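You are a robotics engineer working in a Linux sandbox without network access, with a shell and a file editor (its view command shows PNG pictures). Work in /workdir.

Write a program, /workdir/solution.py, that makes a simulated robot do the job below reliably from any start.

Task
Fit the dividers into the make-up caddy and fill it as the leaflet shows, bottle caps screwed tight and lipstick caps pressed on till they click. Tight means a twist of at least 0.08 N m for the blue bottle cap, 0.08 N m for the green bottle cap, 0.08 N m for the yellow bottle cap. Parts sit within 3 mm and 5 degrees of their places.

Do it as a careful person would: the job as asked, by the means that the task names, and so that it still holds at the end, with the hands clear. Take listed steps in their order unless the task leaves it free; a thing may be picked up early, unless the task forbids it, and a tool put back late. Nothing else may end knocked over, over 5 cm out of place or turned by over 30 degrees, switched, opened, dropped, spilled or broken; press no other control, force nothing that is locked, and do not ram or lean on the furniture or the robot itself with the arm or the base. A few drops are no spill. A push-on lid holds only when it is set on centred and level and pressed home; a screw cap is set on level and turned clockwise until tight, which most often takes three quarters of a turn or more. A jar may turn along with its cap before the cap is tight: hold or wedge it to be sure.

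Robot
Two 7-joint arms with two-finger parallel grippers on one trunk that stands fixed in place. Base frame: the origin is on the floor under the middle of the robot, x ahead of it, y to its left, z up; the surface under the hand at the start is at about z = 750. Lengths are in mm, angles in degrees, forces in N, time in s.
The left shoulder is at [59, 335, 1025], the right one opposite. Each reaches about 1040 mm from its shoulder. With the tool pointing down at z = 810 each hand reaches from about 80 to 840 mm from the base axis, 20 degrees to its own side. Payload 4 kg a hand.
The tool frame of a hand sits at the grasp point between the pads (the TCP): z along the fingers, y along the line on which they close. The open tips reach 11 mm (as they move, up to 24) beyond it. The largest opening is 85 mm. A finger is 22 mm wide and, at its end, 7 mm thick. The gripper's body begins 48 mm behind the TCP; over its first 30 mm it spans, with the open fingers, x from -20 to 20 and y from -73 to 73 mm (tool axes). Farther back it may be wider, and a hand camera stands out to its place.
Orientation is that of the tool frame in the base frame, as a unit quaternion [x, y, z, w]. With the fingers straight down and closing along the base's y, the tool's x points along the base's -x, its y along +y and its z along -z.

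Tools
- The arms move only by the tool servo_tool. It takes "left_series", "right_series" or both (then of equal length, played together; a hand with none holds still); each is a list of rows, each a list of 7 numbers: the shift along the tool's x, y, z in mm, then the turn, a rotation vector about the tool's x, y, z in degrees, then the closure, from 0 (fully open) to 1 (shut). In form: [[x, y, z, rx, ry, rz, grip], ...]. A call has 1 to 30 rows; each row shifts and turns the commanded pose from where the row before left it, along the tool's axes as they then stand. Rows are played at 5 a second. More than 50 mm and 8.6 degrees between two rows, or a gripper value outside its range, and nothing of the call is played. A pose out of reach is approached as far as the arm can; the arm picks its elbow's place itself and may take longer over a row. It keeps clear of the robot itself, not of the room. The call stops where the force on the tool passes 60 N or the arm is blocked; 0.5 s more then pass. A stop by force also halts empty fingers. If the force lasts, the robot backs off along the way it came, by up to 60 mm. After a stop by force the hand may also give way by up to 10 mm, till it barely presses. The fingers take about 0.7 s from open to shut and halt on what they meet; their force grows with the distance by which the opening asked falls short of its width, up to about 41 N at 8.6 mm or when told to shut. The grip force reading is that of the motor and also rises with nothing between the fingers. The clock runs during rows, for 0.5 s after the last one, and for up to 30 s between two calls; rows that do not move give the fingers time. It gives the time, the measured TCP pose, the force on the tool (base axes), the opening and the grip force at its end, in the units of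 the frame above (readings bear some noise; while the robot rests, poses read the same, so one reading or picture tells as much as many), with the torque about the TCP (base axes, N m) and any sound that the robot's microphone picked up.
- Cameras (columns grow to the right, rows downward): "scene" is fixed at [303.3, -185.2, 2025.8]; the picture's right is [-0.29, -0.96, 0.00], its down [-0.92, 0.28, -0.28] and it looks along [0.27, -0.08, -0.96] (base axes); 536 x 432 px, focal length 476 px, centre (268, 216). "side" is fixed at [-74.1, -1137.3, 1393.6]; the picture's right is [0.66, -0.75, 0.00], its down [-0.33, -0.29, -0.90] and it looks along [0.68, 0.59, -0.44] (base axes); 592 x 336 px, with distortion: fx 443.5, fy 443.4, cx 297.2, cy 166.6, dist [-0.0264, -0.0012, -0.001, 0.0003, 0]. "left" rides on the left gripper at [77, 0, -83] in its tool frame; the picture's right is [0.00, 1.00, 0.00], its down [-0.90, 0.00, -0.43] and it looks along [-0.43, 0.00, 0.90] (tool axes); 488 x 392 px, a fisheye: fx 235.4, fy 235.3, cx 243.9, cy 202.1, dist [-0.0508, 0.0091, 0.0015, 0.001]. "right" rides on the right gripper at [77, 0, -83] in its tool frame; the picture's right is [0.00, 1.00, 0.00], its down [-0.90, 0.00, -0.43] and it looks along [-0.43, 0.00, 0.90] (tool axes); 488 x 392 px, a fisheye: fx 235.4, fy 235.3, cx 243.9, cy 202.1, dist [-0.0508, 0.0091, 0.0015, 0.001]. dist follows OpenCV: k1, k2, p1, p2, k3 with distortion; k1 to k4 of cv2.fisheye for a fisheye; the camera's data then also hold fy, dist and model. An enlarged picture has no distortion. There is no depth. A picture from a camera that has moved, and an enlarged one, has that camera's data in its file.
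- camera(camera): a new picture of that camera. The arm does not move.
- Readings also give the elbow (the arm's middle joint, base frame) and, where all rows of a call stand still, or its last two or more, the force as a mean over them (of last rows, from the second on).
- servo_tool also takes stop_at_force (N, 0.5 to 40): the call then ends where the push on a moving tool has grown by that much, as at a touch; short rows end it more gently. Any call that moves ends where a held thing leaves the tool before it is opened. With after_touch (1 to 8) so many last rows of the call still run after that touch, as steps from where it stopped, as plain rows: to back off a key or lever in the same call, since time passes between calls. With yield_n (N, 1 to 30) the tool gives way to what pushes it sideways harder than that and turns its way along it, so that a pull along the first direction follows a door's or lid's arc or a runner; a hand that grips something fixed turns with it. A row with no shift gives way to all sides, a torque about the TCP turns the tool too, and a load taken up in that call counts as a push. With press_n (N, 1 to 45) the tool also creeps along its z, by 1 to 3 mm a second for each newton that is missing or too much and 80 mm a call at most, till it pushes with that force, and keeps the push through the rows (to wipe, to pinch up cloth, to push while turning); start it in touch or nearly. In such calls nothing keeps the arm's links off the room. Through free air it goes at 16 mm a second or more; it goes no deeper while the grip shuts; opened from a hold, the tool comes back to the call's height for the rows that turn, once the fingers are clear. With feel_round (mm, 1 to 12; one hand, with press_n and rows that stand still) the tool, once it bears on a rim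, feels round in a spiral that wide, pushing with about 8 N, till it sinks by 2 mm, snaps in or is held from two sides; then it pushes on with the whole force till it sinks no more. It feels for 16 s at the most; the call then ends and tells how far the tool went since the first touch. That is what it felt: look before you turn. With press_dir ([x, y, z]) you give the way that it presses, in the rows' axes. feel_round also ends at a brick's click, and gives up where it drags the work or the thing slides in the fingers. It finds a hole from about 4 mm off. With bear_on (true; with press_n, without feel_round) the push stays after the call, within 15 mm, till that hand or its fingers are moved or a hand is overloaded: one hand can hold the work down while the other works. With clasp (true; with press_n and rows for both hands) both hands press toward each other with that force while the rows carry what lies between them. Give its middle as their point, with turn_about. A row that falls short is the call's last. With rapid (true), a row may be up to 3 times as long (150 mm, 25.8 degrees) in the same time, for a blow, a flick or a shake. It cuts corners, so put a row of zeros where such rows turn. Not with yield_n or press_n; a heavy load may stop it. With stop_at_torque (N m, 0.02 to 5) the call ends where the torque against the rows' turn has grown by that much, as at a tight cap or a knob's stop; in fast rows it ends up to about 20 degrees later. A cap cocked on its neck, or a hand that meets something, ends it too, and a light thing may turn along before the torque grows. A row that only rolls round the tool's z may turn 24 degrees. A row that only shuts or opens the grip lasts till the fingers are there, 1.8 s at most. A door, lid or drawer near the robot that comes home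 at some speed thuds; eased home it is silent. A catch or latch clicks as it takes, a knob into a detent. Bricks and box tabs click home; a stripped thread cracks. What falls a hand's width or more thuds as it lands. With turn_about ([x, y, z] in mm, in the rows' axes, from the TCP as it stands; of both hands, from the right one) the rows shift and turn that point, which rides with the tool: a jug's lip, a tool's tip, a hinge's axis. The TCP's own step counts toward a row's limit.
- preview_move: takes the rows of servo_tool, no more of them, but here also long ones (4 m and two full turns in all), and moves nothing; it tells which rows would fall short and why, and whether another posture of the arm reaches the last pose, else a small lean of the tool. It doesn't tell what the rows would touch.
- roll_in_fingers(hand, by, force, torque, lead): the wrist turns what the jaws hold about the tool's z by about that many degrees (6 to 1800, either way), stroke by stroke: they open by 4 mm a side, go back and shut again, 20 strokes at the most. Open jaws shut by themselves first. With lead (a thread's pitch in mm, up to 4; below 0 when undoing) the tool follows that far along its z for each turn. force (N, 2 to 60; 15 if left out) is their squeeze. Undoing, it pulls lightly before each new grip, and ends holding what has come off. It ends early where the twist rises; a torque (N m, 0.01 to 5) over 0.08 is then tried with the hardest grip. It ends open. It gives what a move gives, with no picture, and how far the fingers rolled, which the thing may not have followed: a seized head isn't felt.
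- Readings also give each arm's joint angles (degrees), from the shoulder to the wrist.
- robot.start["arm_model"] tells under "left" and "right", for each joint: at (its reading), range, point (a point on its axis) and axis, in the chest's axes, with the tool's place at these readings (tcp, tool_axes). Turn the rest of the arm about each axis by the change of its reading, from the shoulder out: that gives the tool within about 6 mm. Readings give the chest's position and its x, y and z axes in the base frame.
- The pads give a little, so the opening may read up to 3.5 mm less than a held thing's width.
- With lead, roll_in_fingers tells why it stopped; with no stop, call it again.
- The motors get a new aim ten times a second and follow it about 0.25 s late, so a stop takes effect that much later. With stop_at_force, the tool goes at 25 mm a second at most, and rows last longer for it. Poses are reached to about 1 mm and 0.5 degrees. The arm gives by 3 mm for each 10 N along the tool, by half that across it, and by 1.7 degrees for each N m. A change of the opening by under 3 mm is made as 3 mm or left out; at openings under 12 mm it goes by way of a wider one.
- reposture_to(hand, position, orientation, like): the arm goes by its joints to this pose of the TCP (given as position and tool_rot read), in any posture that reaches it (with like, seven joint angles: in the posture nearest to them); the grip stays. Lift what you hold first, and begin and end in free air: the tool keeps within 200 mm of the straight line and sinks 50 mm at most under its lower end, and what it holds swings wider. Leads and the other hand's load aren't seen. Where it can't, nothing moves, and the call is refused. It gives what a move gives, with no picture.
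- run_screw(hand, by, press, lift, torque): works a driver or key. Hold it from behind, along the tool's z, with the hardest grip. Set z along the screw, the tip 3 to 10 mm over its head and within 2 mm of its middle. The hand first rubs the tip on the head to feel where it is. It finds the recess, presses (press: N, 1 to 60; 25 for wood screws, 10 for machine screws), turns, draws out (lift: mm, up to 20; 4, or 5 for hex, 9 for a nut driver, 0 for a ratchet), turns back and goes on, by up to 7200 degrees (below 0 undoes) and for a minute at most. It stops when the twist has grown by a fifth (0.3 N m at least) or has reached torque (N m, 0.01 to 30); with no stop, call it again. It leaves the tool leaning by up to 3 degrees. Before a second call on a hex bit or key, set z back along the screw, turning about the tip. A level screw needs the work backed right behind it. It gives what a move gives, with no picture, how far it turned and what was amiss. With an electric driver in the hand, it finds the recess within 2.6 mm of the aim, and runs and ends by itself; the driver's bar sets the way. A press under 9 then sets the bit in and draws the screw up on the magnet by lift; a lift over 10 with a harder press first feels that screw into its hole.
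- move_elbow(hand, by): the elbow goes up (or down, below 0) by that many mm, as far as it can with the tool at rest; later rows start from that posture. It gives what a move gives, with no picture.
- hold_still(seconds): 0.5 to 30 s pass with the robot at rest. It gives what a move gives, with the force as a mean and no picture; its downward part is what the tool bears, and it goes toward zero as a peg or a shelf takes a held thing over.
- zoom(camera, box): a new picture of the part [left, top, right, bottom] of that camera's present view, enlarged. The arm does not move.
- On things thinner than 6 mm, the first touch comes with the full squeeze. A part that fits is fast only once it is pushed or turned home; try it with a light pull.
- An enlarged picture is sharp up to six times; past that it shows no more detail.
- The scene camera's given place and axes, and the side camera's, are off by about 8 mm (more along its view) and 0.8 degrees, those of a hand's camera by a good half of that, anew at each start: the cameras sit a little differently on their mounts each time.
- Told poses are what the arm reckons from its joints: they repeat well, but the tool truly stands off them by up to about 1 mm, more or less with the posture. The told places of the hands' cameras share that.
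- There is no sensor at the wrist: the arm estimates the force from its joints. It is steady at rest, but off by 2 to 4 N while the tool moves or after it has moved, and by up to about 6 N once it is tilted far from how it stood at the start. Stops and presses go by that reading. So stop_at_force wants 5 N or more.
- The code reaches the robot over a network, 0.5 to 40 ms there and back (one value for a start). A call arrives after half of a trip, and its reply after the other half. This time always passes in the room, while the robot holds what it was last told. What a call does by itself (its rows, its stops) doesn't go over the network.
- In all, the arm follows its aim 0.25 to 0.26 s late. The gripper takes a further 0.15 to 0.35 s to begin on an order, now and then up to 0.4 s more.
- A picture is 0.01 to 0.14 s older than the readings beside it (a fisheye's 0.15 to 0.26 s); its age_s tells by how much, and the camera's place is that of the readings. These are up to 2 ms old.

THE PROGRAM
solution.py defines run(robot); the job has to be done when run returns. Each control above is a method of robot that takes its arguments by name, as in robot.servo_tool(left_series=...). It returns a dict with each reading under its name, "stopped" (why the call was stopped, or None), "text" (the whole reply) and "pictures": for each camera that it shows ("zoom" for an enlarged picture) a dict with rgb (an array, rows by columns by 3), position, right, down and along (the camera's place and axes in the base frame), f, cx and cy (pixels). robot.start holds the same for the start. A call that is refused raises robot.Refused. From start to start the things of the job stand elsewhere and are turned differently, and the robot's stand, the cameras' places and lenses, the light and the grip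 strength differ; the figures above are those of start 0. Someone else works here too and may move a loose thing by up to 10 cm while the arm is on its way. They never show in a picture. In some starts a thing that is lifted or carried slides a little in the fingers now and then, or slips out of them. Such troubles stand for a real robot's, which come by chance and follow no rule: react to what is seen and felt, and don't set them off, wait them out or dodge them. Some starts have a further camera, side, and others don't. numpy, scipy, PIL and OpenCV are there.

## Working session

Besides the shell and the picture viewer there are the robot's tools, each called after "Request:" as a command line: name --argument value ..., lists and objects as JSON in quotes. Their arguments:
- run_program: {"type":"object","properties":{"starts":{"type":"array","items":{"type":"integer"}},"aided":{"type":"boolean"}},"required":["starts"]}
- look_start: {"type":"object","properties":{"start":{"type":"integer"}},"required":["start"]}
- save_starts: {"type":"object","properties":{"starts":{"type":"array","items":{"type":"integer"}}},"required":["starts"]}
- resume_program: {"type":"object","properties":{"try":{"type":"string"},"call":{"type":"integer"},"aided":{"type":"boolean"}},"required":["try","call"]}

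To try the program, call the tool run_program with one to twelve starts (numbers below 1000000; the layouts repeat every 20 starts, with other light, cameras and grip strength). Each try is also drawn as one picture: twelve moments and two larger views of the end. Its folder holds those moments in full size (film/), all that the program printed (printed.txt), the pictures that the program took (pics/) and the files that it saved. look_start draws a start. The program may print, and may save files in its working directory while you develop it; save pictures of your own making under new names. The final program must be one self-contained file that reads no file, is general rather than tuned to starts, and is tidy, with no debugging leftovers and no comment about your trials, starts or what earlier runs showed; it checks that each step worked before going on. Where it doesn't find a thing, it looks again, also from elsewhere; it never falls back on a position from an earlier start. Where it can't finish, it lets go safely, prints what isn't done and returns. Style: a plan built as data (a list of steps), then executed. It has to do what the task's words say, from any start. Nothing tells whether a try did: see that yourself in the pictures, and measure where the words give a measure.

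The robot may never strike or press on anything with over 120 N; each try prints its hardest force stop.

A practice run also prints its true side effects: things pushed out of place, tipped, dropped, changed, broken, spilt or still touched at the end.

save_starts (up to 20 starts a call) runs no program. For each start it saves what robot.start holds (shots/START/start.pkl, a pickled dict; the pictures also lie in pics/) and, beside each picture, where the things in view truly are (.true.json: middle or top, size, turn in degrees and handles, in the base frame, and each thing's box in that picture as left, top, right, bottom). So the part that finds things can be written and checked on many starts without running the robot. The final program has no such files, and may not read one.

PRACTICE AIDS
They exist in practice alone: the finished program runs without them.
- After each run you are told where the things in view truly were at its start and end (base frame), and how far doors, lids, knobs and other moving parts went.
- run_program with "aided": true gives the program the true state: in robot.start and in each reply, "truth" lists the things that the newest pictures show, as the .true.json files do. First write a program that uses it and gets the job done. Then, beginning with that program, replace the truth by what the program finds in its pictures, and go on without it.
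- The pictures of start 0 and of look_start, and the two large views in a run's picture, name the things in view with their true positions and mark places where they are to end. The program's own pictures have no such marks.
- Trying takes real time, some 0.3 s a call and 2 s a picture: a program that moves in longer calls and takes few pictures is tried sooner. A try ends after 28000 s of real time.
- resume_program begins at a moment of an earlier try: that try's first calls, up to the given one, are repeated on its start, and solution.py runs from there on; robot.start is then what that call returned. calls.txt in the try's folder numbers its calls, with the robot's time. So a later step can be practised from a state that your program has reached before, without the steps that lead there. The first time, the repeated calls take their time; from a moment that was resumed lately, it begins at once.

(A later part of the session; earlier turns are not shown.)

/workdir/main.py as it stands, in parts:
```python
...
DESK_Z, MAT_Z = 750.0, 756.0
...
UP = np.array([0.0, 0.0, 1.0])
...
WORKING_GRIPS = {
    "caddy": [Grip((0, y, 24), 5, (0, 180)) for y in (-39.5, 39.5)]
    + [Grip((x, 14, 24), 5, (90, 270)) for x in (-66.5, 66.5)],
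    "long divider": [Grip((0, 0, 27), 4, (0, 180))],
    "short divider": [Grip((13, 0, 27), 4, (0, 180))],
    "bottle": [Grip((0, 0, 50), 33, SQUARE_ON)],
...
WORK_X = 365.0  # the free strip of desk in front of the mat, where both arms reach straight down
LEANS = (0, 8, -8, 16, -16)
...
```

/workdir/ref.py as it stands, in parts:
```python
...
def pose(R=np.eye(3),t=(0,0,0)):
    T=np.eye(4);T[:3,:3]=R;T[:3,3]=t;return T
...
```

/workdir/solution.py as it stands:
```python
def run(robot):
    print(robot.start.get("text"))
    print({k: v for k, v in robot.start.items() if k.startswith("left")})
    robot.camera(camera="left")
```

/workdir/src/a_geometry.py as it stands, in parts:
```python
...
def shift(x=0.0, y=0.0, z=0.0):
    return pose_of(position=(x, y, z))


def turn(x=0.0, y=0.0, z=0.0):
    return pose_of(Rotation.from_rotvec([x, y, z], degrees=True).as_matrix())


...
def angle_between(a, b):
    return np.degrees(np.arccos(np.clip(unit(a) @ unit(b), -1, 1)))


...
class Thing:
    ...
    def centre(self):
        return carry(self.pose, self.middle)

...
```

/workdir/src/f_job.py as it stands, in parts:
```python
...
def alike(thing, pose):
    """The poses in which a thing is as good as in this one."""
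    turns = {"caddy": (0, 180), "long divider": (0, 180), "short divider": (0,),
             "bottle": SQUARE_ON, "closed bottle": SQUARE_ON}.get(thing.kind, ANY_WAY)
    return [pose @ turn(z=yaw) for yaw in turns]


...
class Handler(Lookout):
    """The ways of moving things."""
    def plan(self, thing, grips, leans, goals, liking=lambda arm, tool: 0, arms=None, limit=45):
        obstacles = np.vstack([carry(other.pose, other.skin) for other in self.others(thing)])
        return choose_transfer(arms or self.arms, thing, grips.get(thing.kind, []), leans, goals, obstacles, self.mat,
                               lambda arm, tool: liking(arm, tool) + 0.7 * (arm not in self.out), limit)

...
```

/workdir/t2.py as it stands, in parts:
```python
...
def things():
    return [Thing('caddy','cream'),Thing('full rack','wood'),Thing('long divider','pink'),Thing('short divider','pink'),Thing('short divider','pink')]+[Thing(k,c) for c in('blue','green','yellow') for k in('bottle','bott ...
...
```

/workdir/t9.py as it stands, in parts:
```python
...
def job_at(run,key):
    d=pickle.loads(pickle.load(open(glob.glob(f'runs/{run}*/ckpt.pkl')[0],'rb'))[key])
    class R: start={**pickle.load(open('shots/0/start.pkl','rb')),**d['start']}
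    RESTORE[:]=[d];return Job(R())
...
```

```bash
cd /workdir; cat src/c_search.py; cat mk.sh; cat chk.py; cat dev.py | head -60; cat tr.py | head -80
```

```text
# ------------------------------------------------------------------ searching the desk

class Mat:
    """The rectangle of the mat."""

    def __init__(self, corners):
        (x, y), size, angle = cv2.minAreaRect(np.float32(corners))
        if abs(wrap(angle, 180)) > 45:
            size, angle = size[::-1], angle + 90
        self.pose, self.half = shift(x, y, MAT_Z) @ turn(z=wrap(angle, 180)), np.array(size) / 2

    def overhang(self, points):
        """How far points lie beyond the far or side edges, where the furnishings stand."""
        local = carry(inverse(self.pose), points)
        beyond = np.maximum(local[..., 0] - self.half[0], abs(local[..., 1]) - self.half[1])
        return np.minimum(beyond, local[..., 0] + self.half[0]).clip(0)

    def room(self, points):
        """How far points stay from the trolley on the left, the leaflet behind and the heap on the right."""
        x, y, z = carry(inverse(self.pose), points).T
        trolley = np.maximum(self.half[1] + 62 - y, -60 - x)
        leaflet = np.maximum(0.84 * (self.half[0] + 10 - x) + 0.54 * z, abs(y) - 240)
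        return np.min([trolley, leaflet, 0.7 * (self.half[1] + 30 + y + z)], 0)

    def margin(self, point):
        """How far a point lies inside the edge, below zero off the mat."""
        return np.min(self.half - abs(carry(inverse(self.pose), point)[:2]))

    def support(self, point):
        return MAT_Z if self.margin(point) > 0 else DESK_Z


class Survey:
    """Several wide views laid over each other in level slices above the desk."""

    CELL = 3.0
    GRID = np.stack(np.meshgrid(np.arange(240, 1020, CELL), np.arange(-600, 552, CELL), indexing="ij"), -1)
    HEIGHTS = np.array([755.0, 765.0, 775.0, 785.0, 795.0, 808.0, 821.0])

    def __init__(self, views, mat=None, spot=None):
        self.views, self.spot, self.slices, self.votes = views, spot, {}, {}
        self.mat = mat or self.find_mat()

    def remoteness(self, points):
        """How far points lie out among the furnishings, unless within 10 cm of the spot that is searched."""
        apart = np.inf if self.spot is None else np.linalg.norm(points[..., :2] - self.spot[:2], axis=-1)
        return np.minimum(self.mat.overhang(points), np.maximum(4 * (apart - 100), 0))

    def overlay(self, images, z):
        """The mean of one image a view in the plane at z; near and steep views count most."""
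        if z not in self.slices:
            points = np.dstack([self.GRID, np.full(self.GRID.shape[:2], z)])
            self.slices[z] = []
            for view in self.views:
                coarse = points[1::3, 1::3]
                away = np.linalg.norm(coarse - view.eye, axis=2)
                weight = view.shows(coarse.reshape(-1, 3)).reshape(away.shape) * (200 / away) ** 3
                at = (view.pixels(points) - 0.5).clip(-9, 9999).astype(np.float32)
                self.slices[z].append((at, cv2.resize(weight.astype(np.float32), points.shape[1::-1])))
        total = sum(cv2.remap(image, at, None, cv2.INTER_LINEAR) * weight
                    for image, (at, weight) in zip(images, self.slices[z]))
        return total / (0.01 + sum(weight for _, weight in self.slices[z]))

    def vote(self, colour, z):
        if (colour, z) not in self.votes:
            self.votes[colour, z] = self.overlay([view.colour_map(colour) for view in self.views], z)
        return self.votes[colour, z]

    def find_mat(self):
        mask = cv2.morphologyEx(np.uint8(self.vote("mat", self.HEIGHTS[0]) > 0.45), cv2.MORPH_OPEN, np.ones((5, 5)))
        count, labels, stats, _ = cv2.connectedComponentsWithStats(mask)
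        if count < 2 or stats[1:, 4].max() * self.CELL ** 2 < 50000:
            return None
        return Mat(self.GRID[labels == 1 + np.argmax(stats[1:, 4])])

    @staticmethod
    def sums(image, cells, masks):
        """A table, by cell and by square mask, of an image's sum under the mask laid round the cell."""
        windows = sliding_window_view(np.pad(np.float32(image), masks.shape[1] // 2), masks.shape[1:])
        batches = np.array_split(np.argwhere(cells), cells.sum() // 200 + 1)
        return np.vstack([np.tensordot(windows[tuple(batch.T)], masks, ((1, 2), (1, 2))) for batch in batches])

    @staticmethod
    def peaks(scores, places, poses, count):
        """The best few distinct poses from a table of scores by place and by orientation."""
        least, found = max(0.05, 0.4 * scores.max(initial=0)), []
        while len(found) < count and scores.max(initial=0) > least:
            i, k = np.unravel_index(np.argmax(scores), scores.shape)
            found.append(shift(*places[i]) @ poses[k])
            alike = [np.linalg.norm(rotation_vector(inverse(poses[k]) @ pose)) < 50 for pose in poses]
            scores[np.ix_(np.linalg.norm(places - places[i], axis=1) < 30, alike)] = 0
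        return found

    def blobs(self, thing, attitude, foot, yaws):
        """Likely poses of a thing in one attitude: its colour fills the inside, but not a shell."""
        poses = [thing.rested(turn(z=yaw) @ attitude, foot) for yaw in yaws]
        strongest = np.max([self.vote(thing.solids[-1].colour, z) for z in self.HEIGHTS], 0)
        cells = cv2.dilate(np.float32(strongest), np.ones((7, 7))) > 0.55
        cells &= self.remoteness(np.dstack([self.GRID, strongest])) < 130
        count = int(np.linalg.norm(thing.size) / 2 / self.CELL) + 4
        x, y = np.mgrid[-count:count + 1, -count:count + 1] * self.CELL
        scores, volume = 0, 1e-6
        for z in self.HEIGHTS:
            votes = sum(self.vote(colour, z) for colour in {solid.colour for solid in thing.solids})
            points = np.c_[x.ravel(), y.ravel(), np.full(x.size, z)]
            local = np.vstack([carry(inverse(pose), points) for pose in poses])
            depth = thing.distance(local)
            inside = np.float32((depth < 0) & ~thing.labelled(local)).reshape(-1, *x.shape)
            shell = np.float32((depth > 4) & (depth < 9) & (z > foot)).reshape(-1, *x.shape)
            scores += self.sums(votes, cells, inside) - 0.8 * self.sums(votes ** 3, cells, shell)
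            volume += inside.sum((1, 2))
        return self.peaks(scores / volume, self.GRID[cells], poses, 6)

    def rims(self, caddy):
        """Likely poses of the caddy: its rim is a rectangle of thin bright lines."""
        lights = [np.log(view.rgb.min(2) + 0.1) for view in self.views]
        ridges = [np.tanh(8 * (light - cv2.GaussianBlur(light, (0, 0), 3))) for light in lights]
        x, y = np.mgrid[-28:29, -28:29] * self.CELL
        points, found = np.c_[x.ravel(), y.ravel(), np.full(x.size, 30)], []
        for foot in (DESK_Z, MAT_Z):
            ridge, scores = self.overlay(ridges, foot + 36), []
            poses = [shift(z=foot) @ turn(z=yaw) for yaw in range(0, 180, 4)]
            for pose in poses:
                walls = [np.float32(s.distance(points @ pose[:3, :3]) < 0).reshape(x.shape) for s in caddy.solids]
                sides = [cv2.filter2D(ridge, -1, wall / wall.sum()).ravel() for wall in walls]
                scores.append(np.mean(sides, 0) + np.min(sides, 0))
            found += self.peaks(np.transpose(scores), self.GRID.reshape(-1, 2), poses, 2)
        return found

    def candidates(self, thing, known, thorough):
        """Poses in which a thing may stand or lie; if thorough, also leaning and on top of others."""
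        if thing.kind == "caddy":
            return self.rims(thing)
        if "rack" in thing.kind:
            return self.blobs(thing, np.eye(4), MAT_Z, range(0, 180, 6))
        if "divider" in thing.kind:
            poses = [shift(*rack.centre[:2], MAT_Z + 6) @ turn(z=heading(rack.pose[:, 0])) @ shift(x) @ turn(z=90)
                     for rack in known if rack.kind == "rack" for x in GROOVES]
            leaning = [turn(x=angle) for angle in (0, 20, 45, 70)] + [turn(y=a) @ turn(x=90) for a in (15, 35, 60, 90)]
        else:
            poses = self.blobs(thing, np.eye(4), MAT_Z - 2, range(0, 90, 15) if thing.kind.endswith("bottle") else [0])
            leaning = [turn(x=25), turn(x=50), turn(x=70), turn(x=115)]
        lying = range(0, 180 if "cap" in thing.kind or "divider" in thing.kind else 360, 15)
        poses += self.blobs(thing, turn(x=90), DESK_Z + 3, lying)
        if thorough:
            poses += [pose for foot in (772, 793) for attitude in (np.eye(4), turn(x=90))
                      for pose in self.blobs(thing, attitude, foot, lying)]
            poses += [pose for lean in leaning for pose in self.blobs(thing, lean, MAT_Z, range(0, 360, 15))]
        return poses

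    def match(self, thing, pose, known):
        """The fit from that pose. It counts for nothing inside another thing, and for less
        among the furnishings, where it is only seen aslant and where it has been refuted."""
        centre = carry(pose, thing.middle)
        views = sorted((v for v in self.views if v.shows(centre[None])[0]), key=lambda v: v.grain(centre))[:5]
        if len(views) < 2:
            return Match(pose, 0)
        near = [other for other in known if other.base is not thing and np.linalg.norm(other.centre - centre) < 120]
        contents = [other.body(pose @ other.place) for other in known if other.base is thing]
        tilt = 0.01 if contents else 1 if thing.size[0] > 130 else 12
        pose, score = fit(resting(thing, pose, (8, 8, 4, tilt, tilt, 15)), views,
                          [other.body() for other in near] + contents, (8, 6, 4, 2))
        centre = carry(pose, thing.middle)
        inside = any(other.gap(centre) < thing.size.min() / 4 for other in near if other.colour == thing.colour)
        refuted = any(np.linalg.norm(carry(other, thing.middle) - centre) < 8
                      and abs(other[:3, 2] @ pose[:3, 2]) > 0.95 for other in thing.refuted)
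        aslant = max(min(angle_between(view.eye - centre, UP) for view in views) - 42, 0)
        return Match(pose, 0 if inside else score - 0.15 * refuted - self.remoteness(centre) / 400 - aslant / 50)

    def find(self, thing, known, likely=(), thorough=False):
        """The best match for a thing among the known ones; a good one at a likely pose will do."""
        best = best_of(self.match(thing, pose, known) for pose in likely)
        if best.score > 0.75:
            return best
        return best_of([best] + [self.match(thing, pose, known) for pose in self.candidates(thing, known, thorough)])
#!/bin/bash
# mk.sh [dev tail]: build main.py from src/, and solution.py from it
cd /workdir && cat src/[a-z]_*.py > main.py && cat main.py $1 > solution.py
"""chk.py: reads 'start: truly at the end' lines on stdin; prints the worst errors in the caddy's frame"""
import sys,re,numpy as np
for line in sys.stdin:
    if not line.strip(): continue
    tag,rest=line.split(':',1); v=[np.array([float(x) for x in g.split()]) for g in rest.split(';')]
    c=v[0]; a=np.radians(c[2]); R=np.array([[np.cos(a),np.sin(a)],[-np.sin(a),np.cos(a)]])
    P=[R@(p[:2]-c[:2]) for p in v[1:]]
    want=[(0,-5),(22*np.sign(P[1][0]),0),(22*np.sign(P[2][0]),0),(-44,-22),(0,-22),(44,-22),(-44,17),(0,17),(44,17)]
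    print(tag,np.round([np.linalg.norm(p-w) for p,w in zip(P,want)],1))
import json,cv2,numpy as np
from PIL import Image
def load(f):
    d=json.load(open(f[:-4]+'.json'))
    for k in ('position','right','down','along','dist'):
        if k in d: d[k]=np.array(d[k],float)
    d['rgb']=np.array(Image.open(f).convert('RGB'))
    return d
def proj(c,P):
    d=np.asarray(P,float)-c['position']; x,y,z=d@c['right'],d@c['down'],d@c['along']
    if c.get('model')=='fisheye':
        r=np.hypot(x,y)+1e-9;th=np.arctan2(r,z);k=c['dist'];td=th*(1+k[0]*th**2+k[1]*th**4+k[2]*th**6+k[3]*th**8)
        return np.stack([c['cx']+c['f']*td*x/r,c['cy']+c['fy']*td*y/r],-1)
    return np.stack([c['cx']+c['f']*x/z,c['cy']+c['f']*y/z],-1)
def rect(c,o,ex,ey,w,h,s):
    u,v=np.meshgrid((np.arange(int(w*s))+.5)/s-w/2,(np.arange(int(h*s))+.5)/s-h/2)
    P=np.array(o)+u[...,None]*np.array(ex)+v[...,None]*np.array(ey)
    m=proj(c,P).astype(np.float32)
    return cv2.remap(c['rgb'],m[...,0]-.5,m[...,1]-.5,cv2.INTER_CUBIC)
def grid(im,s,step=10,gain=1.6):
    im=np.clip(im*gain,0,255).astype(np.uint8).copy();h,w=im.shape[:2]
    for k in range(-30,31):
        x=int(w/2+k*step*s);y=int(h/2+k*step*s)
        for yy in range(0,h,6): 
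            if 0<=x<w: im[yy,x]=(0,255,255) if k else (255,0,0)
        for xx in range(0,w,6): 
            if 0<=y<h: im[y,xx]=(0,255,255) if k else (255,0,0)
    return im
import pickle,glob
def logs(pat): return {f.split('/')[1]:pickle.load(open(f,'rb')) for f in sorted(glob.glob(f'runs/{pat}/log.pkl'))}
def sheet(ims,out='v/m.png',cols=4,scale=1,gain=1.0):
    ims=[cv2.resize(np.clip(i*gain,0,255).astype(np.uint8),None,fx=scale,fy=scale,interpolation=cv2.INTER_AREA if scale<1 else cv2.INTER_CUBIC) for i in ims]
    w=max(i.shape[1] for i in ims);h=max(i.shape[0] for i in ims)
    W=np.zeros((h*((len(ims)+cols-1)//cols),w*cols,3),np.uint8)
    for j,i in enumerate(ims): W[(j//cols)*h:(j//cols)*h+i.shape[0],(j%cols)*w:(j%cols)*w+i.shape[1]]=i
    Image.fromarray(W).save(out)
import json,pickle,numpy as np
def truth(i):
    T={}
    for c in ['scene','left','right','side']:
        try: f=json.load(open(f'/workdir/shots/{i}/pics/000_{c}.true.json'))
        except FileNotFoundError: continue
        for t in f['things']:
            T[(t['name'],tuple(t['centre']))]=t
    return list(T.values())
```

```bash
cd /workdir; ./mk.sh; awk 'length>120' solution.py | head; python3 -c "import ast;ast.parse(open('solution.py').read())"; cat t9.py; python3 chk.py <<'E'
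E
for d in runs/04[6]_*; do grep -m3 -n "caddy" $d/log.txt | cut -c1-200; done | head -12
```

```text
"""offline: plan for a thing from a checkpoint"""
import sys,pickle,glob,time
src=open('main.py').read()+open('tail.py').read();exec(src)
def job_at(run,key):
    d=pickle.loads(pickle.load(open(glob.glob(f'runs/{run}*/ckpt.pkl')[0],'rb'))[key])
    class R: start={**pickle.load(open('shots/0/start.pkl','rb')),**d['start']}
    RESTORE[:]=[d];return Job(R())
class Stop(Exception): pass
def show(job,t,tr):
    if not tr: return print(t,'none')
    a=tr.arm;take=t.pose@tr.grasp;put=tr.goal@tr.grasp
    print(t,carry(inverse(job.mat.pose),t.centre),a.name,'take z',take[:3,2].round(2)*100,'cam',take[:3,0].round(2)*100,'room',round(a.room(take)),'put lean',round(angle_between(put[:3,2],-UP)),'goal tilt',round(angle_between(tr.goal[:3,2],UP)))
    raise Stop
if __name__=='__main__':
  for run,key in [('029_start11','orange lipstick'),('029_start15','purple lipstick'),('029_start15','green bottle+'),('029_start7','blue bottle'),('028_start4','orange lipstick cap'),('029_start11','purple lipstick cap'),('029_start10','yellow bottle cap')]:
    job=job_at(run,key);t=job.things[key.rstrip('+')];t0=time.time()
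    job.take=lambda t,tr,*a: show(job,t,tr)
    try: job.bring_near(t)
    except Stop: print('   ',round(time.time()-t0,1),'s')
20:[34] STEP caddy
21:[34] plan cream caddy cpu 27
23:[34] take cream caddy cpu 27
19:[34] STEP caddy
20:[34] plan cream caddy cpu 25
22:[34] take cream caddy cpu 25
20:[34] STEP caddy
21:[34] plan cream caddy cpu 25
23:[34] take cream caddy cpu 25
20:[35] STEP caddy
21:[35] plan cream caddy cpu 27
23:[35] take cream caddy cpu 27
```

```bash
cd /workdir; cat > t22.py <<'E'
exec(open('t9.py').read().split("if __name__")[0])
seen=set()
for d in sorted(glob.glob('runs/*/ckpt.pkl'),reverse=True):
    run=d.split('/')[1]; n=int(run.split('start')[1])%20
    if n in seen: continue
    try: job=job_at(run,'caddy')
    except Exception as e: continue
    seen.add(n)
    for t in job.things.values(): t.fumbled=[]
    for a in job.arms: a.tangled=False; a.missed=[]
    c=job.caddy
    goals = alike(c, shift(WORK_X, 0, DESK_Z) @ turn(z=90))
    out=[]
    for k in range(3):
        tr=Handler.plan(job,c, WORKING_GRIPS, LEANS + (24, -24), goals, limit=400)
        out.append((tr.arm.name,tr.grasp[:2,3].round().tolist(),round(angle_between(tr.grasp[:3,2],-UP))))
        c.fumbled.append(c.pose@tr.grasp)
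    print(n,run,c.centre.round(),out)
E
timeout 500 python3 t22.py 2>&1 | grep -v '^\[' | tail -24
```

```text
14 046_start254 [640. 119. 775.] [('left', [-0.0, -40.0], 0), ('left', [-0.0, 40.0], 0), ('left', [-64.0, -0.0], 0)]
12 046_start252 [545.  17. 775.] [('right', [0.0, -40.0], 0), ('right', [0.0, 40.0], 0), ('right', [-64.0, 0.0], 0)]
11 046_start251 [527. -87. 775.] [('right', [0.0, -40.0], 0), ('right', [0.0, 40.0], 0), ('right', [-64.0, 0.0], 0)]
10 046_start250 [508.  45. 775.] [('right', [-0.0, 40.0], 0), ('right', [-64.0, -0.0], 0), ('right', [64.0, -0.0], 0)]
9 046_start249 [646.   1. 775.] [('right', [0.0, 40.0], 0), ('right', [-64.0, -0.0], 0), ('left', [64.0, -0.0], 0)]
5 046_start245 [635. -90. 775.] [('right', [-0.0, -40.0], 0), ('right', [-0.0, 40.0], 0), ('right', [-64.0, -0.0], 0)]
4 046_start244 [644. -98. 775.] [('right', [0.0, -40.0], 0), ('right', [0.0, 40.0], 0), ('right', [-64.0, -0.0], 0)]
0 046_start240 [613.  -9. 775.] [('right', [0.0, 40.0], 0), ('right', [-64.0, -0.0], 0), ('right', [0.0, -40.0], 0)]
19 042_start219 [727. -47. 775.] [('right', [-64.0, -0.0], 0), ('right', [-2.0, -40.0], 8), ('right', [-2.0, 40.0], 8)]
15 042_start215 [531. -15. 775.] [('right', [-0.0, -40.0], 0), ('right', [-0.0, 40.0], 0), ('right', [-64.0, -0.0], 0)]
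13 042_start213 [642.  18. 775.] [('right', [-0.0, 40.0], 0), ('right', [64.0, -0.0], 0), ('left', [-0.0, -40.0], 0)]
7 042_start207 [614. 120. 775.] [('left', [-0.0, -40.0], 0), ('left', [-0.0, 40.0], 0), ('left', [-64.0, -0.0], 0)]
8 035_start48 [ 564. -127.  775.] [('right', [-0.0, -40.0], 0), ('right', [-0.0, 40.0], 0), ('right', [-64.0, -0.0], 0)]
6 035_start46 [666. -17. 775.] [('right', [-0.0, 40.0], 0), ('right', [64.0, -0.0], 0), ('right', [2.0, -40.0], 8)]
3 035_start43 [606. -26. 775.] [('right', [0.0, 40.0], 0), ('right', [-64.0, -0.0], 0), ('right', [-5.0, -40.0], 16)]
1 035_start41 [597.  24. 775.] [('right', [0.0, 40.0], 0), ('right', [-64.0, -0.0], 0), ('left', [64.0, -0.0], 0)]
18 031_start18 [667.  -4. 775.] [('right', [0.0, 40.0], 0), ('right', [-64.0, -0.0], 0), ('left', [5.0, -40.0], 16)]
16 031_start16 [612.  58. 775.] [('right', [0.0, 40.0], 0), ('right', [-64.0, -0.0], 0), ('left', [-0.0, -40.0], 0)]
2 028_start2 [551.  -1. 775.] [('right', [-0.0, -40.0], 0), ('right', [-0.0, 40.0], 0), ('right', [-64.0, -0.0], 0)]
```

Request:
run_program --starts '[306,419,401,402,403,405,408,409]'

```text
start 306: the program ran to its end; ended at 1557 s after 1046 calls; force stops 0; side effects: none; picture: runs/049_start306/film.png
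truly, at the start (base frame, mm): cream make-up caddy middle [666.0, -17.0, 775.0], turned -10.0 degrees; long pink divider middle [713.0, 382.0, 780.0], turned -92.0 degrees; short pink divider middle [712.0, 334.0, 780.0], turned -92.0 degrees; short pink divider middle [710.0, 286.0, 780.0], turned -92.0 degrees; red lipstick middle [641.0, 201.0, 791.0], turned 53.0 degrees; orange lipstick middle [492.0, 252.0, 791.0], turned 117.0 degrees; purple lipstick middle [538.0, 208.0, 791.0], turned 58.0 degrees; blue lotion bottle middle [495.0, -146.0, 792.0], turned -31.0 degrees; green lotion bottle middle [772.0, -81.0, 792.0], turned 101.0 degrees; yellow lotion bottle middle [542.0, -249.0, 792.0], turned -93.0 degrees; red lipstick cap middle [497.0, -6.0, 773.0], turned -98.0 degrees; orange lipstick cap middle [577.0, -135.0, 773.0], turned 111.0 degrees; purple lipstick cap middle [521.0, 109.0, 773.0], turned 58.0 degrees; blue bottle cap middle [702.0, -103.0, 766.0], turned -18.0 degrees; green bottle cap middle [774.0, 120.0, 766.0], turned 87.0 degrees; yellow bottle cap middle [521.0, -67.0, 766.0], turned 90.0 degrees
truly, at the end (base frame, mm): cream make-up caddy middle [359.0, -2.0, 769.0], turned 87.0 degrees; long pink divider middle [364.0, -3.0, 776.0], turned 177.0 degrees; short pink divider middle [360.0, 19.0, 776.0], turned 87.0 degrees; short pink divider middle [358.0, -25.0, 776.0], turned 87.0 degrees; red lipstick middle [379.0, -48.0, 793.0], turned 60.0 degrees; orange lipstick middle [382.0, -5.0, 793.0], turned 117.0 degrees; purple lipstick middle [385.0, 40.0, 793.0], turned 76.0 degrees; blue lotion bottle middle [339.0, -46.0, 794.0], turned 87.0 degrees; green lotion bottle middle [341.0, -2.0, 794.0], turned -3.0 degrees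; yellow lotion bottle middle [344.0, 43.0, 794.0], turned -3.0 degrees; red lipstick cap middle [379.0, -48.0, 818.0], turned 42.0 degrees; orange lipstick cap middle [382.0, -5.0, 818.0], turned 156.0 degrees; purple lipstick cap middle [385.0, 40.0, 818.0], turned 62.0 degrees; blue bottle cap middle [339.0, -46.0, 830.0], turned 138.0 degrees; green bottle cap middle [341.0, -2.0, 830.0], turned -156.0 degrees; yellow bottle cap middle [344.0, 43.0, 830.0], turned 140.0 degrees
first short divider: the pink short divider has slipped from the fingers
first short divider: the pink short divider does not go in
all parts: out of place: blue bottle
all parts: out of place: blue bottle, green bottle
The caddy is filled.

start 419: the program ran to its end; ended at 2694 s after 1480 calls; force stops 0; side effects: none; picture: runs/049_start419/film.png
truly, at the start (base frame, mm): cream make-up caddy middle [727.0, -47.0, 775.0], turned 22.0 degrees; long pink divider middle [762.0, 249.0, 780.0], turned -91.0 degrees; short pink divider middle [761.0, 201.0, 780.0], turned -91.0 degrees; short pink divider middle [760.0, 153.0, 780.0], turned -91.0 degrees; red lipstick middle [639.0, 305.0, 791.0], turned -66.0 degrees; orange lipstick middle [685.0, 153.0, 791.0], turned 165.0 degrees; purple lipstick middle [615.0, 243.0, 791.0], turned -7.0 degrees; blue lotion bottle middle [872.0, -367.0, 786.0], turned -104.0 degrees; green lotion bottle middle [760.0, -282.0, 792.0], turned 61.0 degrees; yellow lotion bottle middle [537.0, -349.0, 792.0], turned -29.0 degrees; red lipstick cap middle [665.0, -325.0, 773.0], turned -58.0 degrees; orange lipstick cap middle [587.0, -380.0, 773.0], turned -157.0 degrees; purple lipstick cap middle [537.0, -79.0, 773.0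], turned 132.0 degrees; blue bottle cap middle [697.0, -182.0, 766.0], turned -26.0 degrees; green bottle cap middle [767.0, -223.0, 766.0], turned -48.0 degrees; yellow bottle cap middle [595.0, 62.0, 766.0], turned -156.0 degrees
truly, at the end (base frame, mm): cream make-up caddy middle [367.0, 0.0, 769.0], turned 90.0 degrees; long pink divider middle [372.0, 0.0, 776.0], turned -180.0 degrees; short pink divider middle [367.0, -22.0, 776.0], turned 90.0 degrees; short pink divider middle [367.0, 22.0, 776.0], turned 90.0 degrees; red lipstick middle [639.0, 305.0, 791.0], turned -66.0 degrees; orange lipstick middle [685.0, 153.0, 791.0], turned 165.0 degrees; purple lipstick middle [615.0, 243.0, 791.0], turned -7.0 degrees; blue lotion bottle middle [349.0, -45.0, 794.0], turned 90.0 degrees; green lotion bottle middle [350.0, 0.0, 794.0], turned 180.0 degrees; yellow lotion bottle middle [351.0, 45.0, 794.0], turned 89.0 degrees; red lipstick cap middle [665.0, -325.0, 773.0], turned -58.0 degrees; orange lipstick cap middle [587.0, -380.0, 773.0], turned -157.0 degrees; purple lipstick cap middle [537.0, -79.0, 773.0], turned 132.0 degrees; blue bottle cap middle [365.0, -170.0, 760.0], turned 43.0 degrees; green bottle cap middle [767.0, -223.0, 766.0], turned -48.0 degrees; yellow bottle cap middle [595.0, 62.0, 766.0], turned -156.0 degrees
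caddy: the cream caddy has slipped from the fingers
blue bottle cap: the blue bottle cap has slipped from the fingers
blue bottle cap: the blue bottle cap is not where it was
blue bottle cap: there is no good grip on the blue bottle cap
blue bottle cap: there is no good grip on the blue bottle cap
blue bottle cap: there is no good grip on the blue bottle cap
blue bottle cap: there is no good grip on the blue bottle cap
blue bottle cap: there is no good grip on the blue bottle cap
blue bottle cap: there is no good grip on the blue bottle cap
blue bottle cap: the blue bottle cap has slipped from the fingers
blue bottle cap: there is no good grip on the blue bottle cap
Not done: blue bottle cap, green bottle cap, yellow bottle cap, red lipstick, orange lipstick, purple lipstick, red lipstick cap, orange lipstick cap, purple lipstick cap, all parts

start 401: the program ran to its end; ended at 1223 s after 825 calls; force stops 0; side effects: none; picture: runs/049_start401/film.png
truly, at the start (base frame, mm): cream make-up caddy middle [598.0, 24.0, 775.0], turned -89.0 degrees; long pink divider middle [689.0, 318.0, 780.0], turned -89.0 degrees; short pink divider middle [690.0, 270.0, 780.0], turned -89.0 degrees; short pink divider middle [690.0, 222.0, 780.0], turned -89.0 degrees; red lipstick middle [576.0, 224.0, 791.0], turned -169.0 degrees; orange lipstick middle [750.0, 357.0, 791.0], turned -142.0 degrees; purple lipstick middle [751.0, 128.0, 791.0], turned 20.0 degrees; blue lotion bottle middle [759.0, -125.0, 792.0], turned -16.0 degrees; green lotion bottle middle [503.0, -114.0, 792.0], turned -119.0 degrees; yellow lotion bottle middle [549.0, -228.0, 792.0], turned -123.0 degrees; red lipstick cap middle [661.0, -184.0, 773.0], turned -22.0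 degrees; orange lipstick cap middle [762.0, -183.0, 773.0], turned 29.0 degrees; purple lipstick cap middle [672.0, 37.0, 773.0], turned 1.0 degrees; blue bottle cap middle [508.0, -25.0, 766.0], turned 76.0 degrees; green bottle cap middle [497.0, 33.0, 766.0], turned 44.0 degrees; yellow bottle cap middle [691.0, 122.0, 766.0], turned -76.0 degrees
truly, at the end (base frame, mm): cream make-up caddy middle [369.0, 5.0, 769.0], turned -98.0 degrees; long pink divider middle [363.0, 6.0, 776.0], turned 172.0 degrees; short pink divider middle [366.0, -16.0, 776.0], turned -98.0 degrees; short pink divider middle [372.0, 28.0, 776.0], turned -98.0 degrees; red lipstick middle [353.0, 52.0, 793.0], turned 146.0 degrees; orange lipstick middle [347.0, 9.0, 793.0], turned 140.0 degrees; purple lipstick middle [341.0, -36.0, 793.0], turned 38.0 degrees; blue lotion bottle middle [392.0, 47.0, 794.0], turned -9.0 degrees; green lotion bottle middle [386.0, 4.0, 794.0], turned -8.0 degrees; yellow lotion bottle middle [380.0, -40.0, 794.0], turned -9.0 degrees; red lipstick cap middle [353.0, 52.0, 818.0], turned -23.0 degrees; orange lipstick cap middle [347.0, 9.0, 818.0], turned 12.0 degrees; purple lipstick cap middle [341.0, -36.0, 818.0], turned 50.0 degrees; blue bottle cap middle [392.0, 47.0, 830.0], turned -156.0 degrees; green bottle cap middle [386.0, 4.0, 830.0], turned -133.0 degrees; yellow bottle cap middle [380.0, -40.0, 830.0], turned -8.0 degrees
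The caddy is filled.

start 402: the program ran to its end; ended at 1251 s after 852 calls; force stops 0; side effects: none; picture: runs/049_start402/film.png
truly, at the start (base frame, mm): cream make-up caddy middle [551.0, 0.0, 775.0], turned 133.0 degrees; long pink divider middle [693.0, 282.0, 780.0], turned -87.0 degrees; short pink divider middle [695.0, 235.0, 780.0], turned -87.0 degrees; short pink divider middle [698.0, 187.0, 780.0], turned -87.0 degrees; red lipstick middle [577.0, 156.0, 791.0], turned 76.0 degrees; orange lipstick middle [626.0, 207.0, 791.0], turned -155.0 degrees; purple lipstick middle [524.0, 303.0, 791.0], turned -10.0 degrees; blue lotion bottle middle [666.0, -139.0, 792.0], turned 37.0 degrees; green lotion bottle middle [771.0, -166.0, 792.0], turned 152.0 degrees; yellow lotion bottle middle [772.0, 143.0, 792.0], turned -134.0 degrees; red lipstick cap middle [798.0, -338.0, 773.0], turned -176.0 degrees; orange lipstick cap middle [700.0, -197.0, 773.0], turned 36.0 degrees; purple lipstick cap middle [727.0, -271.0, 773.0], turned 9.0 degrees; blue bottle cap middle [514.0, -281.0, 766.0], turned 130.0 degrees; green bottle cap middle [523.0, -163.0, 766.0], turned -106.0 degrees; yellow bottle cap middle [510.0, -213.0, 766.0], turned 163.0 degrees
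truly, at the end (base frame, mm): cream make-up caddy middle [351.0, 20.0, 769.0], turned -111.0 degrees; long pink divider middle [346.0, 22.0, 776.0], turned 159.0 degrees; short pink divider middle [343.0, 0.0, 776.0], turned -111.0 degrees; short pink divider middle [359.0, 41.0, 776.0], turned -111.0 degrees; red lipstick middle [347.0, 69.0, 793.0], turned 166.0 degrees; orange lipstick middle [331.0, 27.0, 793.0], turned -63.0 degrees; purple lipstick middle [314.0, -14.0, 793.0], turned -55.0 degrees; blue lotion bottle middle [382.0, 55.0, 794.0], turned 159.0 degrees; green lotion bottle middle [367.0, 14.0, 794.0], turned 69.0 degrees; yellow lotion bottle middle [352.0, -27.0, 794.0], turned -111.0 degrees; red lipstick cap middle [347.0, 69.0, 818.0], turned -178.0 degrees; orange lipstick cap middle [332.0, 27.0, 818.0], turned -168.0 degrees; purple lipstick cap middle [314.0, -14.0, 818.0], turned 165.0 degrees; blue bottle cap middle [382.0, 55.0, 830.0], turned -77.0 degrees; green bottle cap middle [367.0, 14.0, 830.0], turned 15.0 degrees; yellow bottle cap middle [352.0, -27.0, 830.0], turned -66.0 degrees
The caddy is filled.

start 403: the program ran to its end; ended at 1373 s after 961 calls; force stops 0; side effects: none; picture: runs/049_start403/film.png
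truly, at the start (base frame, mm): cream make-up caddy middle [606.0, -26.0, 775.0], turned -87.0 degrees; long pink divider middle [688.0, 271.0, 780.0], turned -87.0 degrees; short pink divider middle [690.0, 223.0, 780.0], turned -87.0 degrees; short pink divider middle [692.0, 175.0, 780.0], turned -87.0 degrees; red lipstick middle [613.0, 88.0, 791.0], turned 90.0 degrees; orange lipstick middle [761.0, 173.0, 791.0], turned -129.0 degrees; purple lipstick middle [512.0, 160.0, 791.0], turned -177.0 degrees; blue lotion bottle middle [693.0, 7.0, 792.0], turned 40.0 degrees; green lotion bottle middle [751.0, -4.0, 792.0], turned -179.0 degrees; yellow lotion bottle middle [509.0, -126.0, 792.0], turned -89.0 degrees; red lipstick cap middle [508.0, -57.0, 773.0], turned 111.0 degrees; orange lipstick cap middle [719.0, -332.0, 773.0], turned -152.0 degrees; purple lipstick cap middle [634.0, -199.0, 773.0], turned 174.0 degrees; blue bottle cap middle [558.0, -185.0, 766.0], turned -66.0 degrees; green bottle cap middle [568.0, 81.0, 766.0], turned -109.0 degrees; yellow bottle cap middle [487.0, -14.0, 766.0], turned -103.0 degrees
truly, at the end (base frame, mm): cream make-up caddy middle [367.0, 7.0, 769.0], turned -98.0 degrees; long pink divider middle [361.0, 8.0, 776.0], turned 172.0 degrees; short pink divider middle [370.0, 30.0, 776.0], turned -98.0 degrees; short pink divider middle [364.0, -14.0, 776.0], turned -98.0 degrees; red lipstick middle [352.0, 54.0, 793.0], turned 46.0 degrees; orange lipstick middle [345.0, 9.0, 793.0], turned -121.0 degrees; purple lipstick middle [339.0, -33.0, 793.0], turned -70.0 degrees; blue lotion bottle middle [389.0, 49.0, 794.0], turned 82.0 degrees; green lotion bottle middle [383.0, 5.0, 794.0], turned -98.0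 degrees; yellow lotion bottle middle [377.0, -38.0, 794.0], turned -8.0 degrees; red lipstick cap middle [352.0, 54.0, 818.0], turned 74.0 degrees; orange lipstick cap middle [345.0, 9.0, 818.0], turned 180.0 degrees; purple lipstick cap middle [339.0, -33.0, 818.0], turned -1.0 degrees; blue bottle cap middle [389.0, 49.0, 830.0], turned 75.0 degrees; green bottle cap middle [383.0, 5.0, 830.0], turned -56.0 degrees; yellow bottle cap middle [377.0, -38.0, 830.0], turned -36.0 degrees
long divider: the pink long divider is not home
long divider: the pink long divider does not go in
long divider: the pink long divider is not home
long divider: the pink long divider is not where it was
long divider: the pink long divider is not where it was
yellow bottle: the yellow bottle does not go in
green bottle cap: the green bottle cap is not where it was
The caddy is filled.

start 405: the program ran to its end; ended at 1181 s after 827 calls; force stops 0; side effects: none; picture: runs/049_start405/film.png
truly, at the start (base frame, mm): cream make-up caddy middle [635.0, -91.0, 775.0], turned 99.0 degrees; long pink divider middle [699.0, 153.0, 780.0], turned -89.0 degrees; short pink divider middle [700.0, 105.0, 780.0], turned -89.0 degrees; short pink divider middle [701.0, 57.0, 780.0], turned -89.0 degrees; red lipstick middle [604.0, -200.0, 791.0], turned -164.0 degrees; orange lipstick middle [528.0, 64.0, 791.0], turned 80.0 degrees; purple lipstick middle [533.0, 204.0, 791.0], turned -48.0 degrees; blue lotion bottle middle [626.0, -311.0, 792.0], turned -99.0 degrees; green lotion bottle middle [532.0, -426.0, 792.0], turned -137.0 degrees; yellow lotion bottle middle [758.0, -28.0, 792.0], turned -104.0 degrees; red lipstick cap middle [531.0, -488.0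, 773.0], turned -102.0 degrees; orange lipstick cap middle [695.0, -252.0, 773.0], turned 122.0 degrees; purple lipstick cap middle [513.0, -183.0, 773.0], turned -129.0 degrees; blue bottle cap middle [530.0, -275.0, 766.0], turned -133.0 degrees; green bottle cap middle [682.0, -376.0, 766.0], turned -176.0 degrees; yellow bottle cap middle [511.0, -20.0, 766.0], turned -138.0 degrees
truly, at the end (base frame, mm): cream make-up caddy middle [364.0, 4.0, 769.0], turned -93.0 degrees; long pink divider middle [359.0, 4.0, 776.0], turned 177.0 degrees; short pink divider middle [363.0, -18.0, 776.0], turned -93.0 degrees; short pink divider middle [365.0, 26.0, 776.0], turned -93.0 degrees; red lipstick middle [344.0, 49.0, 793.0], turned 24.0 degrees; orange lipstick middle [341.0, 5.0, 793.0], turned 40.0 degrees; purple lipstick middle [340.0, -39.0, 793.0], turned -50.0 degrees; blue lotion bottle middle [383.0, 46.0, 794.0], turned 87.0 degrees; green lotion bottle middle [381.0, 3.0, 794.0], turned -93.0 degrees; yellow lotion bottle middle [380.0, -43.0, 794.0], turned 88.0 degrees; red lipstick cap middle [344.0, 49.0, 818.0], turned -136.0 degrees; orange lipstick cap middle [341.0, 5.0, 818.0], turned 125.0 degrees; purple lipstick cap middle [340.0, -39.0, 818.0], turned -127.0 degrees; blue bottle cap middle [383.0, 46.0, 830.0], turned 7.0 degrees; green bottle cap middle [381.0, 3.0, 830.0], turned -79.0 degrees; yellow bottle cap middle [380.0, -43.0, 830.0], turned -1.0 degrees
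The caddy is filled.

start 408: the program ran to its end; ended at 1361 s after 923 calls; force stops 0; side effects: none; picture: runs/049_start408/film.png
truly, at the start (base frame, mm): cream make-up caddy middle [566.0, -127.0, 775.0], turned 106.0 degrees; long pink divider middle [739.0, 242.0, 780.0], turned -87.0 degrees; short pink divider middle [742.0, 194.0, 780.0], turned -87.0 degrees; short pink divider middle [744.0, 146.0, 780.0], turned -87.0 degrees; red lipstick middle [570.0, 53.0, 791.0], turned -57.0 degrees; orange lipstick middle [816.0, 14.0, 791.0], turned 13.0 degrees; purple lipstick middle [543.0, 200.0, 791.0], turned 31.0 degrees; blue lotion bottle middle [706.0, -93.0, 792.0], turned -23.0 degrees; green lotion bottle middle [713.0, -249.0, 792.0], turned 18.0 degrees; yellow lotion bottle middle [802.0, -299.0, 792.0], turned -166.0 degrees; red lipstick cap middle [725.0, -309.0, 773.0], turned -18.0 degrees; orange lipstick cap middle [682.0, 102.0, 773.0], turned 150.0 degrees; purple lipstick cap middle [568.0, -393.0, 773.0], turned -57.0 degrees; blue bottle cap middle [730.0, 49.0, 766.0], turned 138.0 degrees; green bottle cap middle [833.0, -35.0, 766.0], turned 12.0 degrees; yellow bottle cap middle [717.0, -146.0, 766.0], turned 45.0 degrees
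truly, at the end (base frame, mm): cream make-up caddy middle [368.0, 1.0, 769.0], turned -90.0 degrees; long pink divider middle [362.0, 1.0, 776.0], turned -180.0 degrees; short pink divider middle [368.0, -20.0, 776.0], turned -90.0 degrees; short pink divider middle [367.0, 23.0, 776.0], turned -90.0 degrees; red lipstick middle [346.0, 46.0, 793.0], turned -106.0 degrees; orange lipstick middle [346.0, 2.0, 793.0], turned 129.0 degrees; purple lipstick middle [346.0, -43.0, 793.0], turned 150.0 degrees; blue lotion bottle middle [385.0, 45.0, 794.0], turned 90.0 degrees; green lotion bottle middle [386.0, 0.0, 794.0], turned -180.0 degrees; yellow lotion bottle middle [386.0, -43.0, 794.0], turned 90.0 degrees; red lipstick cap middle [346.0, 46.0, 818.0], turned 7.0 degrees; orange lipstick cap middle [346.0, 2.0, 818.0], turned 162.0 degrees; purple lipstick cap middle [346.0, -43.0, 818.0], turned -33.0 degrees; blue bottle cap middle [385.0, 45.0, 830.0], turned -79.0 degrees; green bottle cap middle [386.0, 0.0, 830.0], turned -167.0 degrees; yellow bottle cap middle [386.0, -43.0, 830.0], turned -168.0 degrees
The caddy is filled.

start 409: the program ran to its end; ended at 1426 s after 966 calls; force stops 0; side effects: none; picture: runs/049_start409/film.png
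truly, at the start (base frame, mm): cream make-up caddy middle [646.0, 1.0, 775.0], turned 71.0 degrees; long pink divider middle [695.0, 350.0, 780.0], turned -87.0 degrees; short pink divider middle [697.0, 302.0, 780.0], turned -87.0 degrees; short pink divider middle [699.0, 254.0, 780.0], turned -87.0 degrees; red lipstick middle [505.0, 153.0, 791.0], turned 156.0 degrees; orange lipstick middle [756.0, 185.0, 791.0], turned -73.0 degrees; purple lipstick middle [524.0, 98.0, 791.0], turned 103.0 degrees; blue lotion bottle middle [523.0, -217.0, 792.0], turned 117.0 degrees; green lotion bottle middle [622.0, -273.0, 792.0], turned 117.0 degrees; yellow lotion bottle middle [682.0, -172.0, 792.0], turned 38.0 degrees; red lipstick cap middle [680.0, -265.0, 773.0], turned -175.0 degrees; orange lipstick cap middle [749.0, -4.0, 773.0], turned 152.0 degrees; purple lipstick cap middle [752.0, -67.0, 773.0], turned -132.0 degrees; blue bottle cap middle [587.0, 211.0, 766.0], turned -40.0 degrees; green bottle cap middle [688.0, -110.0, 766.0], turned -138.0 degrees; yellow bottle cap middle [529.0, 247.0, 766.0], turned -131.0 degrees
truly, at the end (base frame, mm): cream make-up caddy middle [366.0, 0.0, 769.0], turned 90.0 degrees; long pink divider middle [371.0, -1.0, 776.0], turned 180.0 degrees; short pink divider middle [366.0, 21.0, 776.0], turned 90.0 degrees; short pink divider middle [366.0, -23.0, 776.0], turned 90.0 degrees; red lipstick middle [389.0, -45.0, 793.0], turned 126.0 degrees; orange lipstick middle [387.0, 0.0, 793.0], turned 121.0 degrees; purple lipstick middle [389.0, 43.0, 793.0], turned 71.0 degrees; blue lotion bottle middle [349.0, -46.0, 794.0], turned 90.0 degrees; green lotion bottle middle [349.0, -1.0, 794.0], turned 179.0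 degrees; yellow lotion bottle middle [349.0, 43.0, 794.0], turned 180.0 degrees; red lipstick cap middle [389.0, -45.0, 818.0], turned 169.0 degrees; orange lipstick cap middle [387.0, 0.0, 818.0], turned -23.0 degrees; purple lipstick cap middle [389.0, 43.0, 818.0], turned -155.0 degrees; blue bottle cap middle [349.0, -46.0, 830.0], turned 29.0 degrees; green bottle cap middle [349.0, -1.0, 830.0], turned -15.0 degrees; yellow bottle cap middle [349.0, 43.0, 830.0], turned -74.0 degrees
blue bottle: the blue bottle has slipped from the fingers
green bottle: the green bottle has slipped from the fingers
green bottle: the green bottle has slipped from the fingers
The caddy is filled.
```

```bash
cd /workdir; python3 chk.py <<'E'
306:359 -2 87;364 -3;360 19;358 -25;379 -48;382 -5;385 40;339 -46;341 -2;344 43
401:369 5 -98;363 6;366 -16;372 28;353 52;347 9;341 -36;392 47;386 4;380 -40
402:351 20 -111;346 22;343 0;359 41;347 69;331 27;314 -14;382 55;367 14;352 -27
403:367 7 -98;361 8;370 30;364 -14;352 54;345 9;339 -33;389 49;383 5;377 -38
405:364 4 -93;359 4;363 -18;365 26;344 49;341 5;340 -39;383 46;381 3;380 -43
408:368 1 -90;362 1;368 -20;367 23;346 46;346 2;346 -43;385 45;386 0;386 -43
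409:366 0 90;371 -1;366 21;366 -23;389 -45;387 0;389 43;349 -46;349 -1;349 43
E
ls runs/049_start419/pics/*.png | sed 's/.*\///; s/.png//' | awk -F_ '$1>480' | tr '\n' ' ' | cut -c1-2500
```

```text
306 [0.7 1.  1.  1.  2.1 1.9 1.2 1.4 0.4]
401 [1.1 0.8 1.2 0.5 1.  0.5 0.8 1.4 1. ]
402 [0.4 0.6 0.5 0.8 1.  1.1 0.6 0.2 0.9]
403 [1.1 1.2 0.8 0.8 1.1 0.5 1.2 0.9 1.2]
405 [0.3 0.2 0.2 0.3 1.  0.3 1.1 0.1 2.5]
408 [1.  1.  1.  1.  1.  0.  0.  1.4 1. ]
409 [1.  1.  1.  1.4 1.  1.4 2.  1.  1. ]
1000_right 1003_right 1006_right 1009_right 1013_left 1016_left 1020_right 1023_right 1026_right 1029_zoom 1032_zoom 1035_zoom 1038_zoom 1043_zoom 1050_zoom 1058_zoom 1061_zoom 1064_zoom 1067_zoom 1070_zoom 1078_zoom 1086_zoom 1090_zoom 1093_zoom 1096_zoom 1099_zoom 1106_zoom 1114_zoom 1117_zoom 1120_zoom 1123_zoom 1126_zoom 1134_zoom 1145_right 1148_right 1151_right 1154_right 1157_right 1161_left 1164_left 1167_left 1170_left 1174_right 1177_right 1180_right 1183_right 1187_left 1190_left 1193_left 1196_left 1201_right 1204_zoom 1207_zoom 1210_zoom 1213_zoom 1217_zoom 1224_zoom 1233_zoom 1236_zoom 1239_zoom 1242_zoom 1245_zoom 1253_zoom 1261_zoom 1264_zoom 1267_zoom 1270_zoom 1273_zoom 1280_zoom 1288_zoom 1291_zoom 1294_zoom 1297_zoom 1300_zoom 1308_zoom 1319_right 1322_right 1325_right 1328_right 1331_right 1335_left 1338_left 1341_left 1344_left 1348_right 1351_right 1354_right 1357_right 1361_left 1364_left 1367_left 1371_right 1374_right 1378_zoom 1381_zoom 1384_zoom 1387_zoom 1392_zoom 1400_zoom 1408_zoom 1411_zoom 1414_zoom 1417_zoom 1420_zoom 1432_right 1435_right 1438_right 1441_zoom 1444_zoom 1447_zoom 1450_zoom 1454_zoom 1461_zoom 1469_zoom 1472_zoom 1475_zoom 1478_zoom 1481_zoom 1488_zoom 1497_zoom 1500_zoom 1503_zoom 1506_zoom 1509_zoom 1517_zoom 1525_zoom 1528_zoom 1531_zoom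 1534_zoom 1537_zoom 1545_zoom 482_zoom 485_zoom 488_zoom 492_zoom 500_zoom 508_zoom 511_zoom 514_zoom 517_zoom 521_zoom 528_zoom 539_right 542_right 545_right 548_zoom 552_zoom 555_zoom 558_zoom 562_zoom 569_zoom 578_zoom 581_zoom 584_zoom 587_zoom 590_zoom 599_zoom 607_zoom 610_zoom 613_zoom 616_zoom 619_zoom 628_zoom 636_zoom 639_zoom 642_zoom 645_zoom 649_zoom 658_zoom 669_right 672_right 675_right 678_zoom 681_zoom 684_zoom 687_zoom 692_zoom 699_zoom 707_zoom 710_zoom 713_zoom 716_zoom 719_zoom 727_zoom 735_zoom 738_zoom 741_zoom 744_zoom 747_zoom 755_zoom 764_zoom 767_zoom 770_zoom 773_zoom 776_zoom 783_zoom 794_right 797_right 801_right 804_right 807_right 812_left 815_left 818_left 821_left 825_right 828_right 831_right 834_right 838_left 841_left 845_left 848_left 851_left 854_zoom 857_zoom 861_zoom 864_zoom 868_zoom 875_zoom 883_zoom 886_zoom 889_zoom 892_zoom 896_zoom 904_zoom 912_zoom 915_zoom 918_zoom 921_zoom 924_zoom 931_zoom 939_zoom 943_zoom 946_zoom 949_zoom 952_zoom 959_zoom 970_right 973_right 976_right 979_right 982_right 986_left 989_left 993_left 996_left 
```

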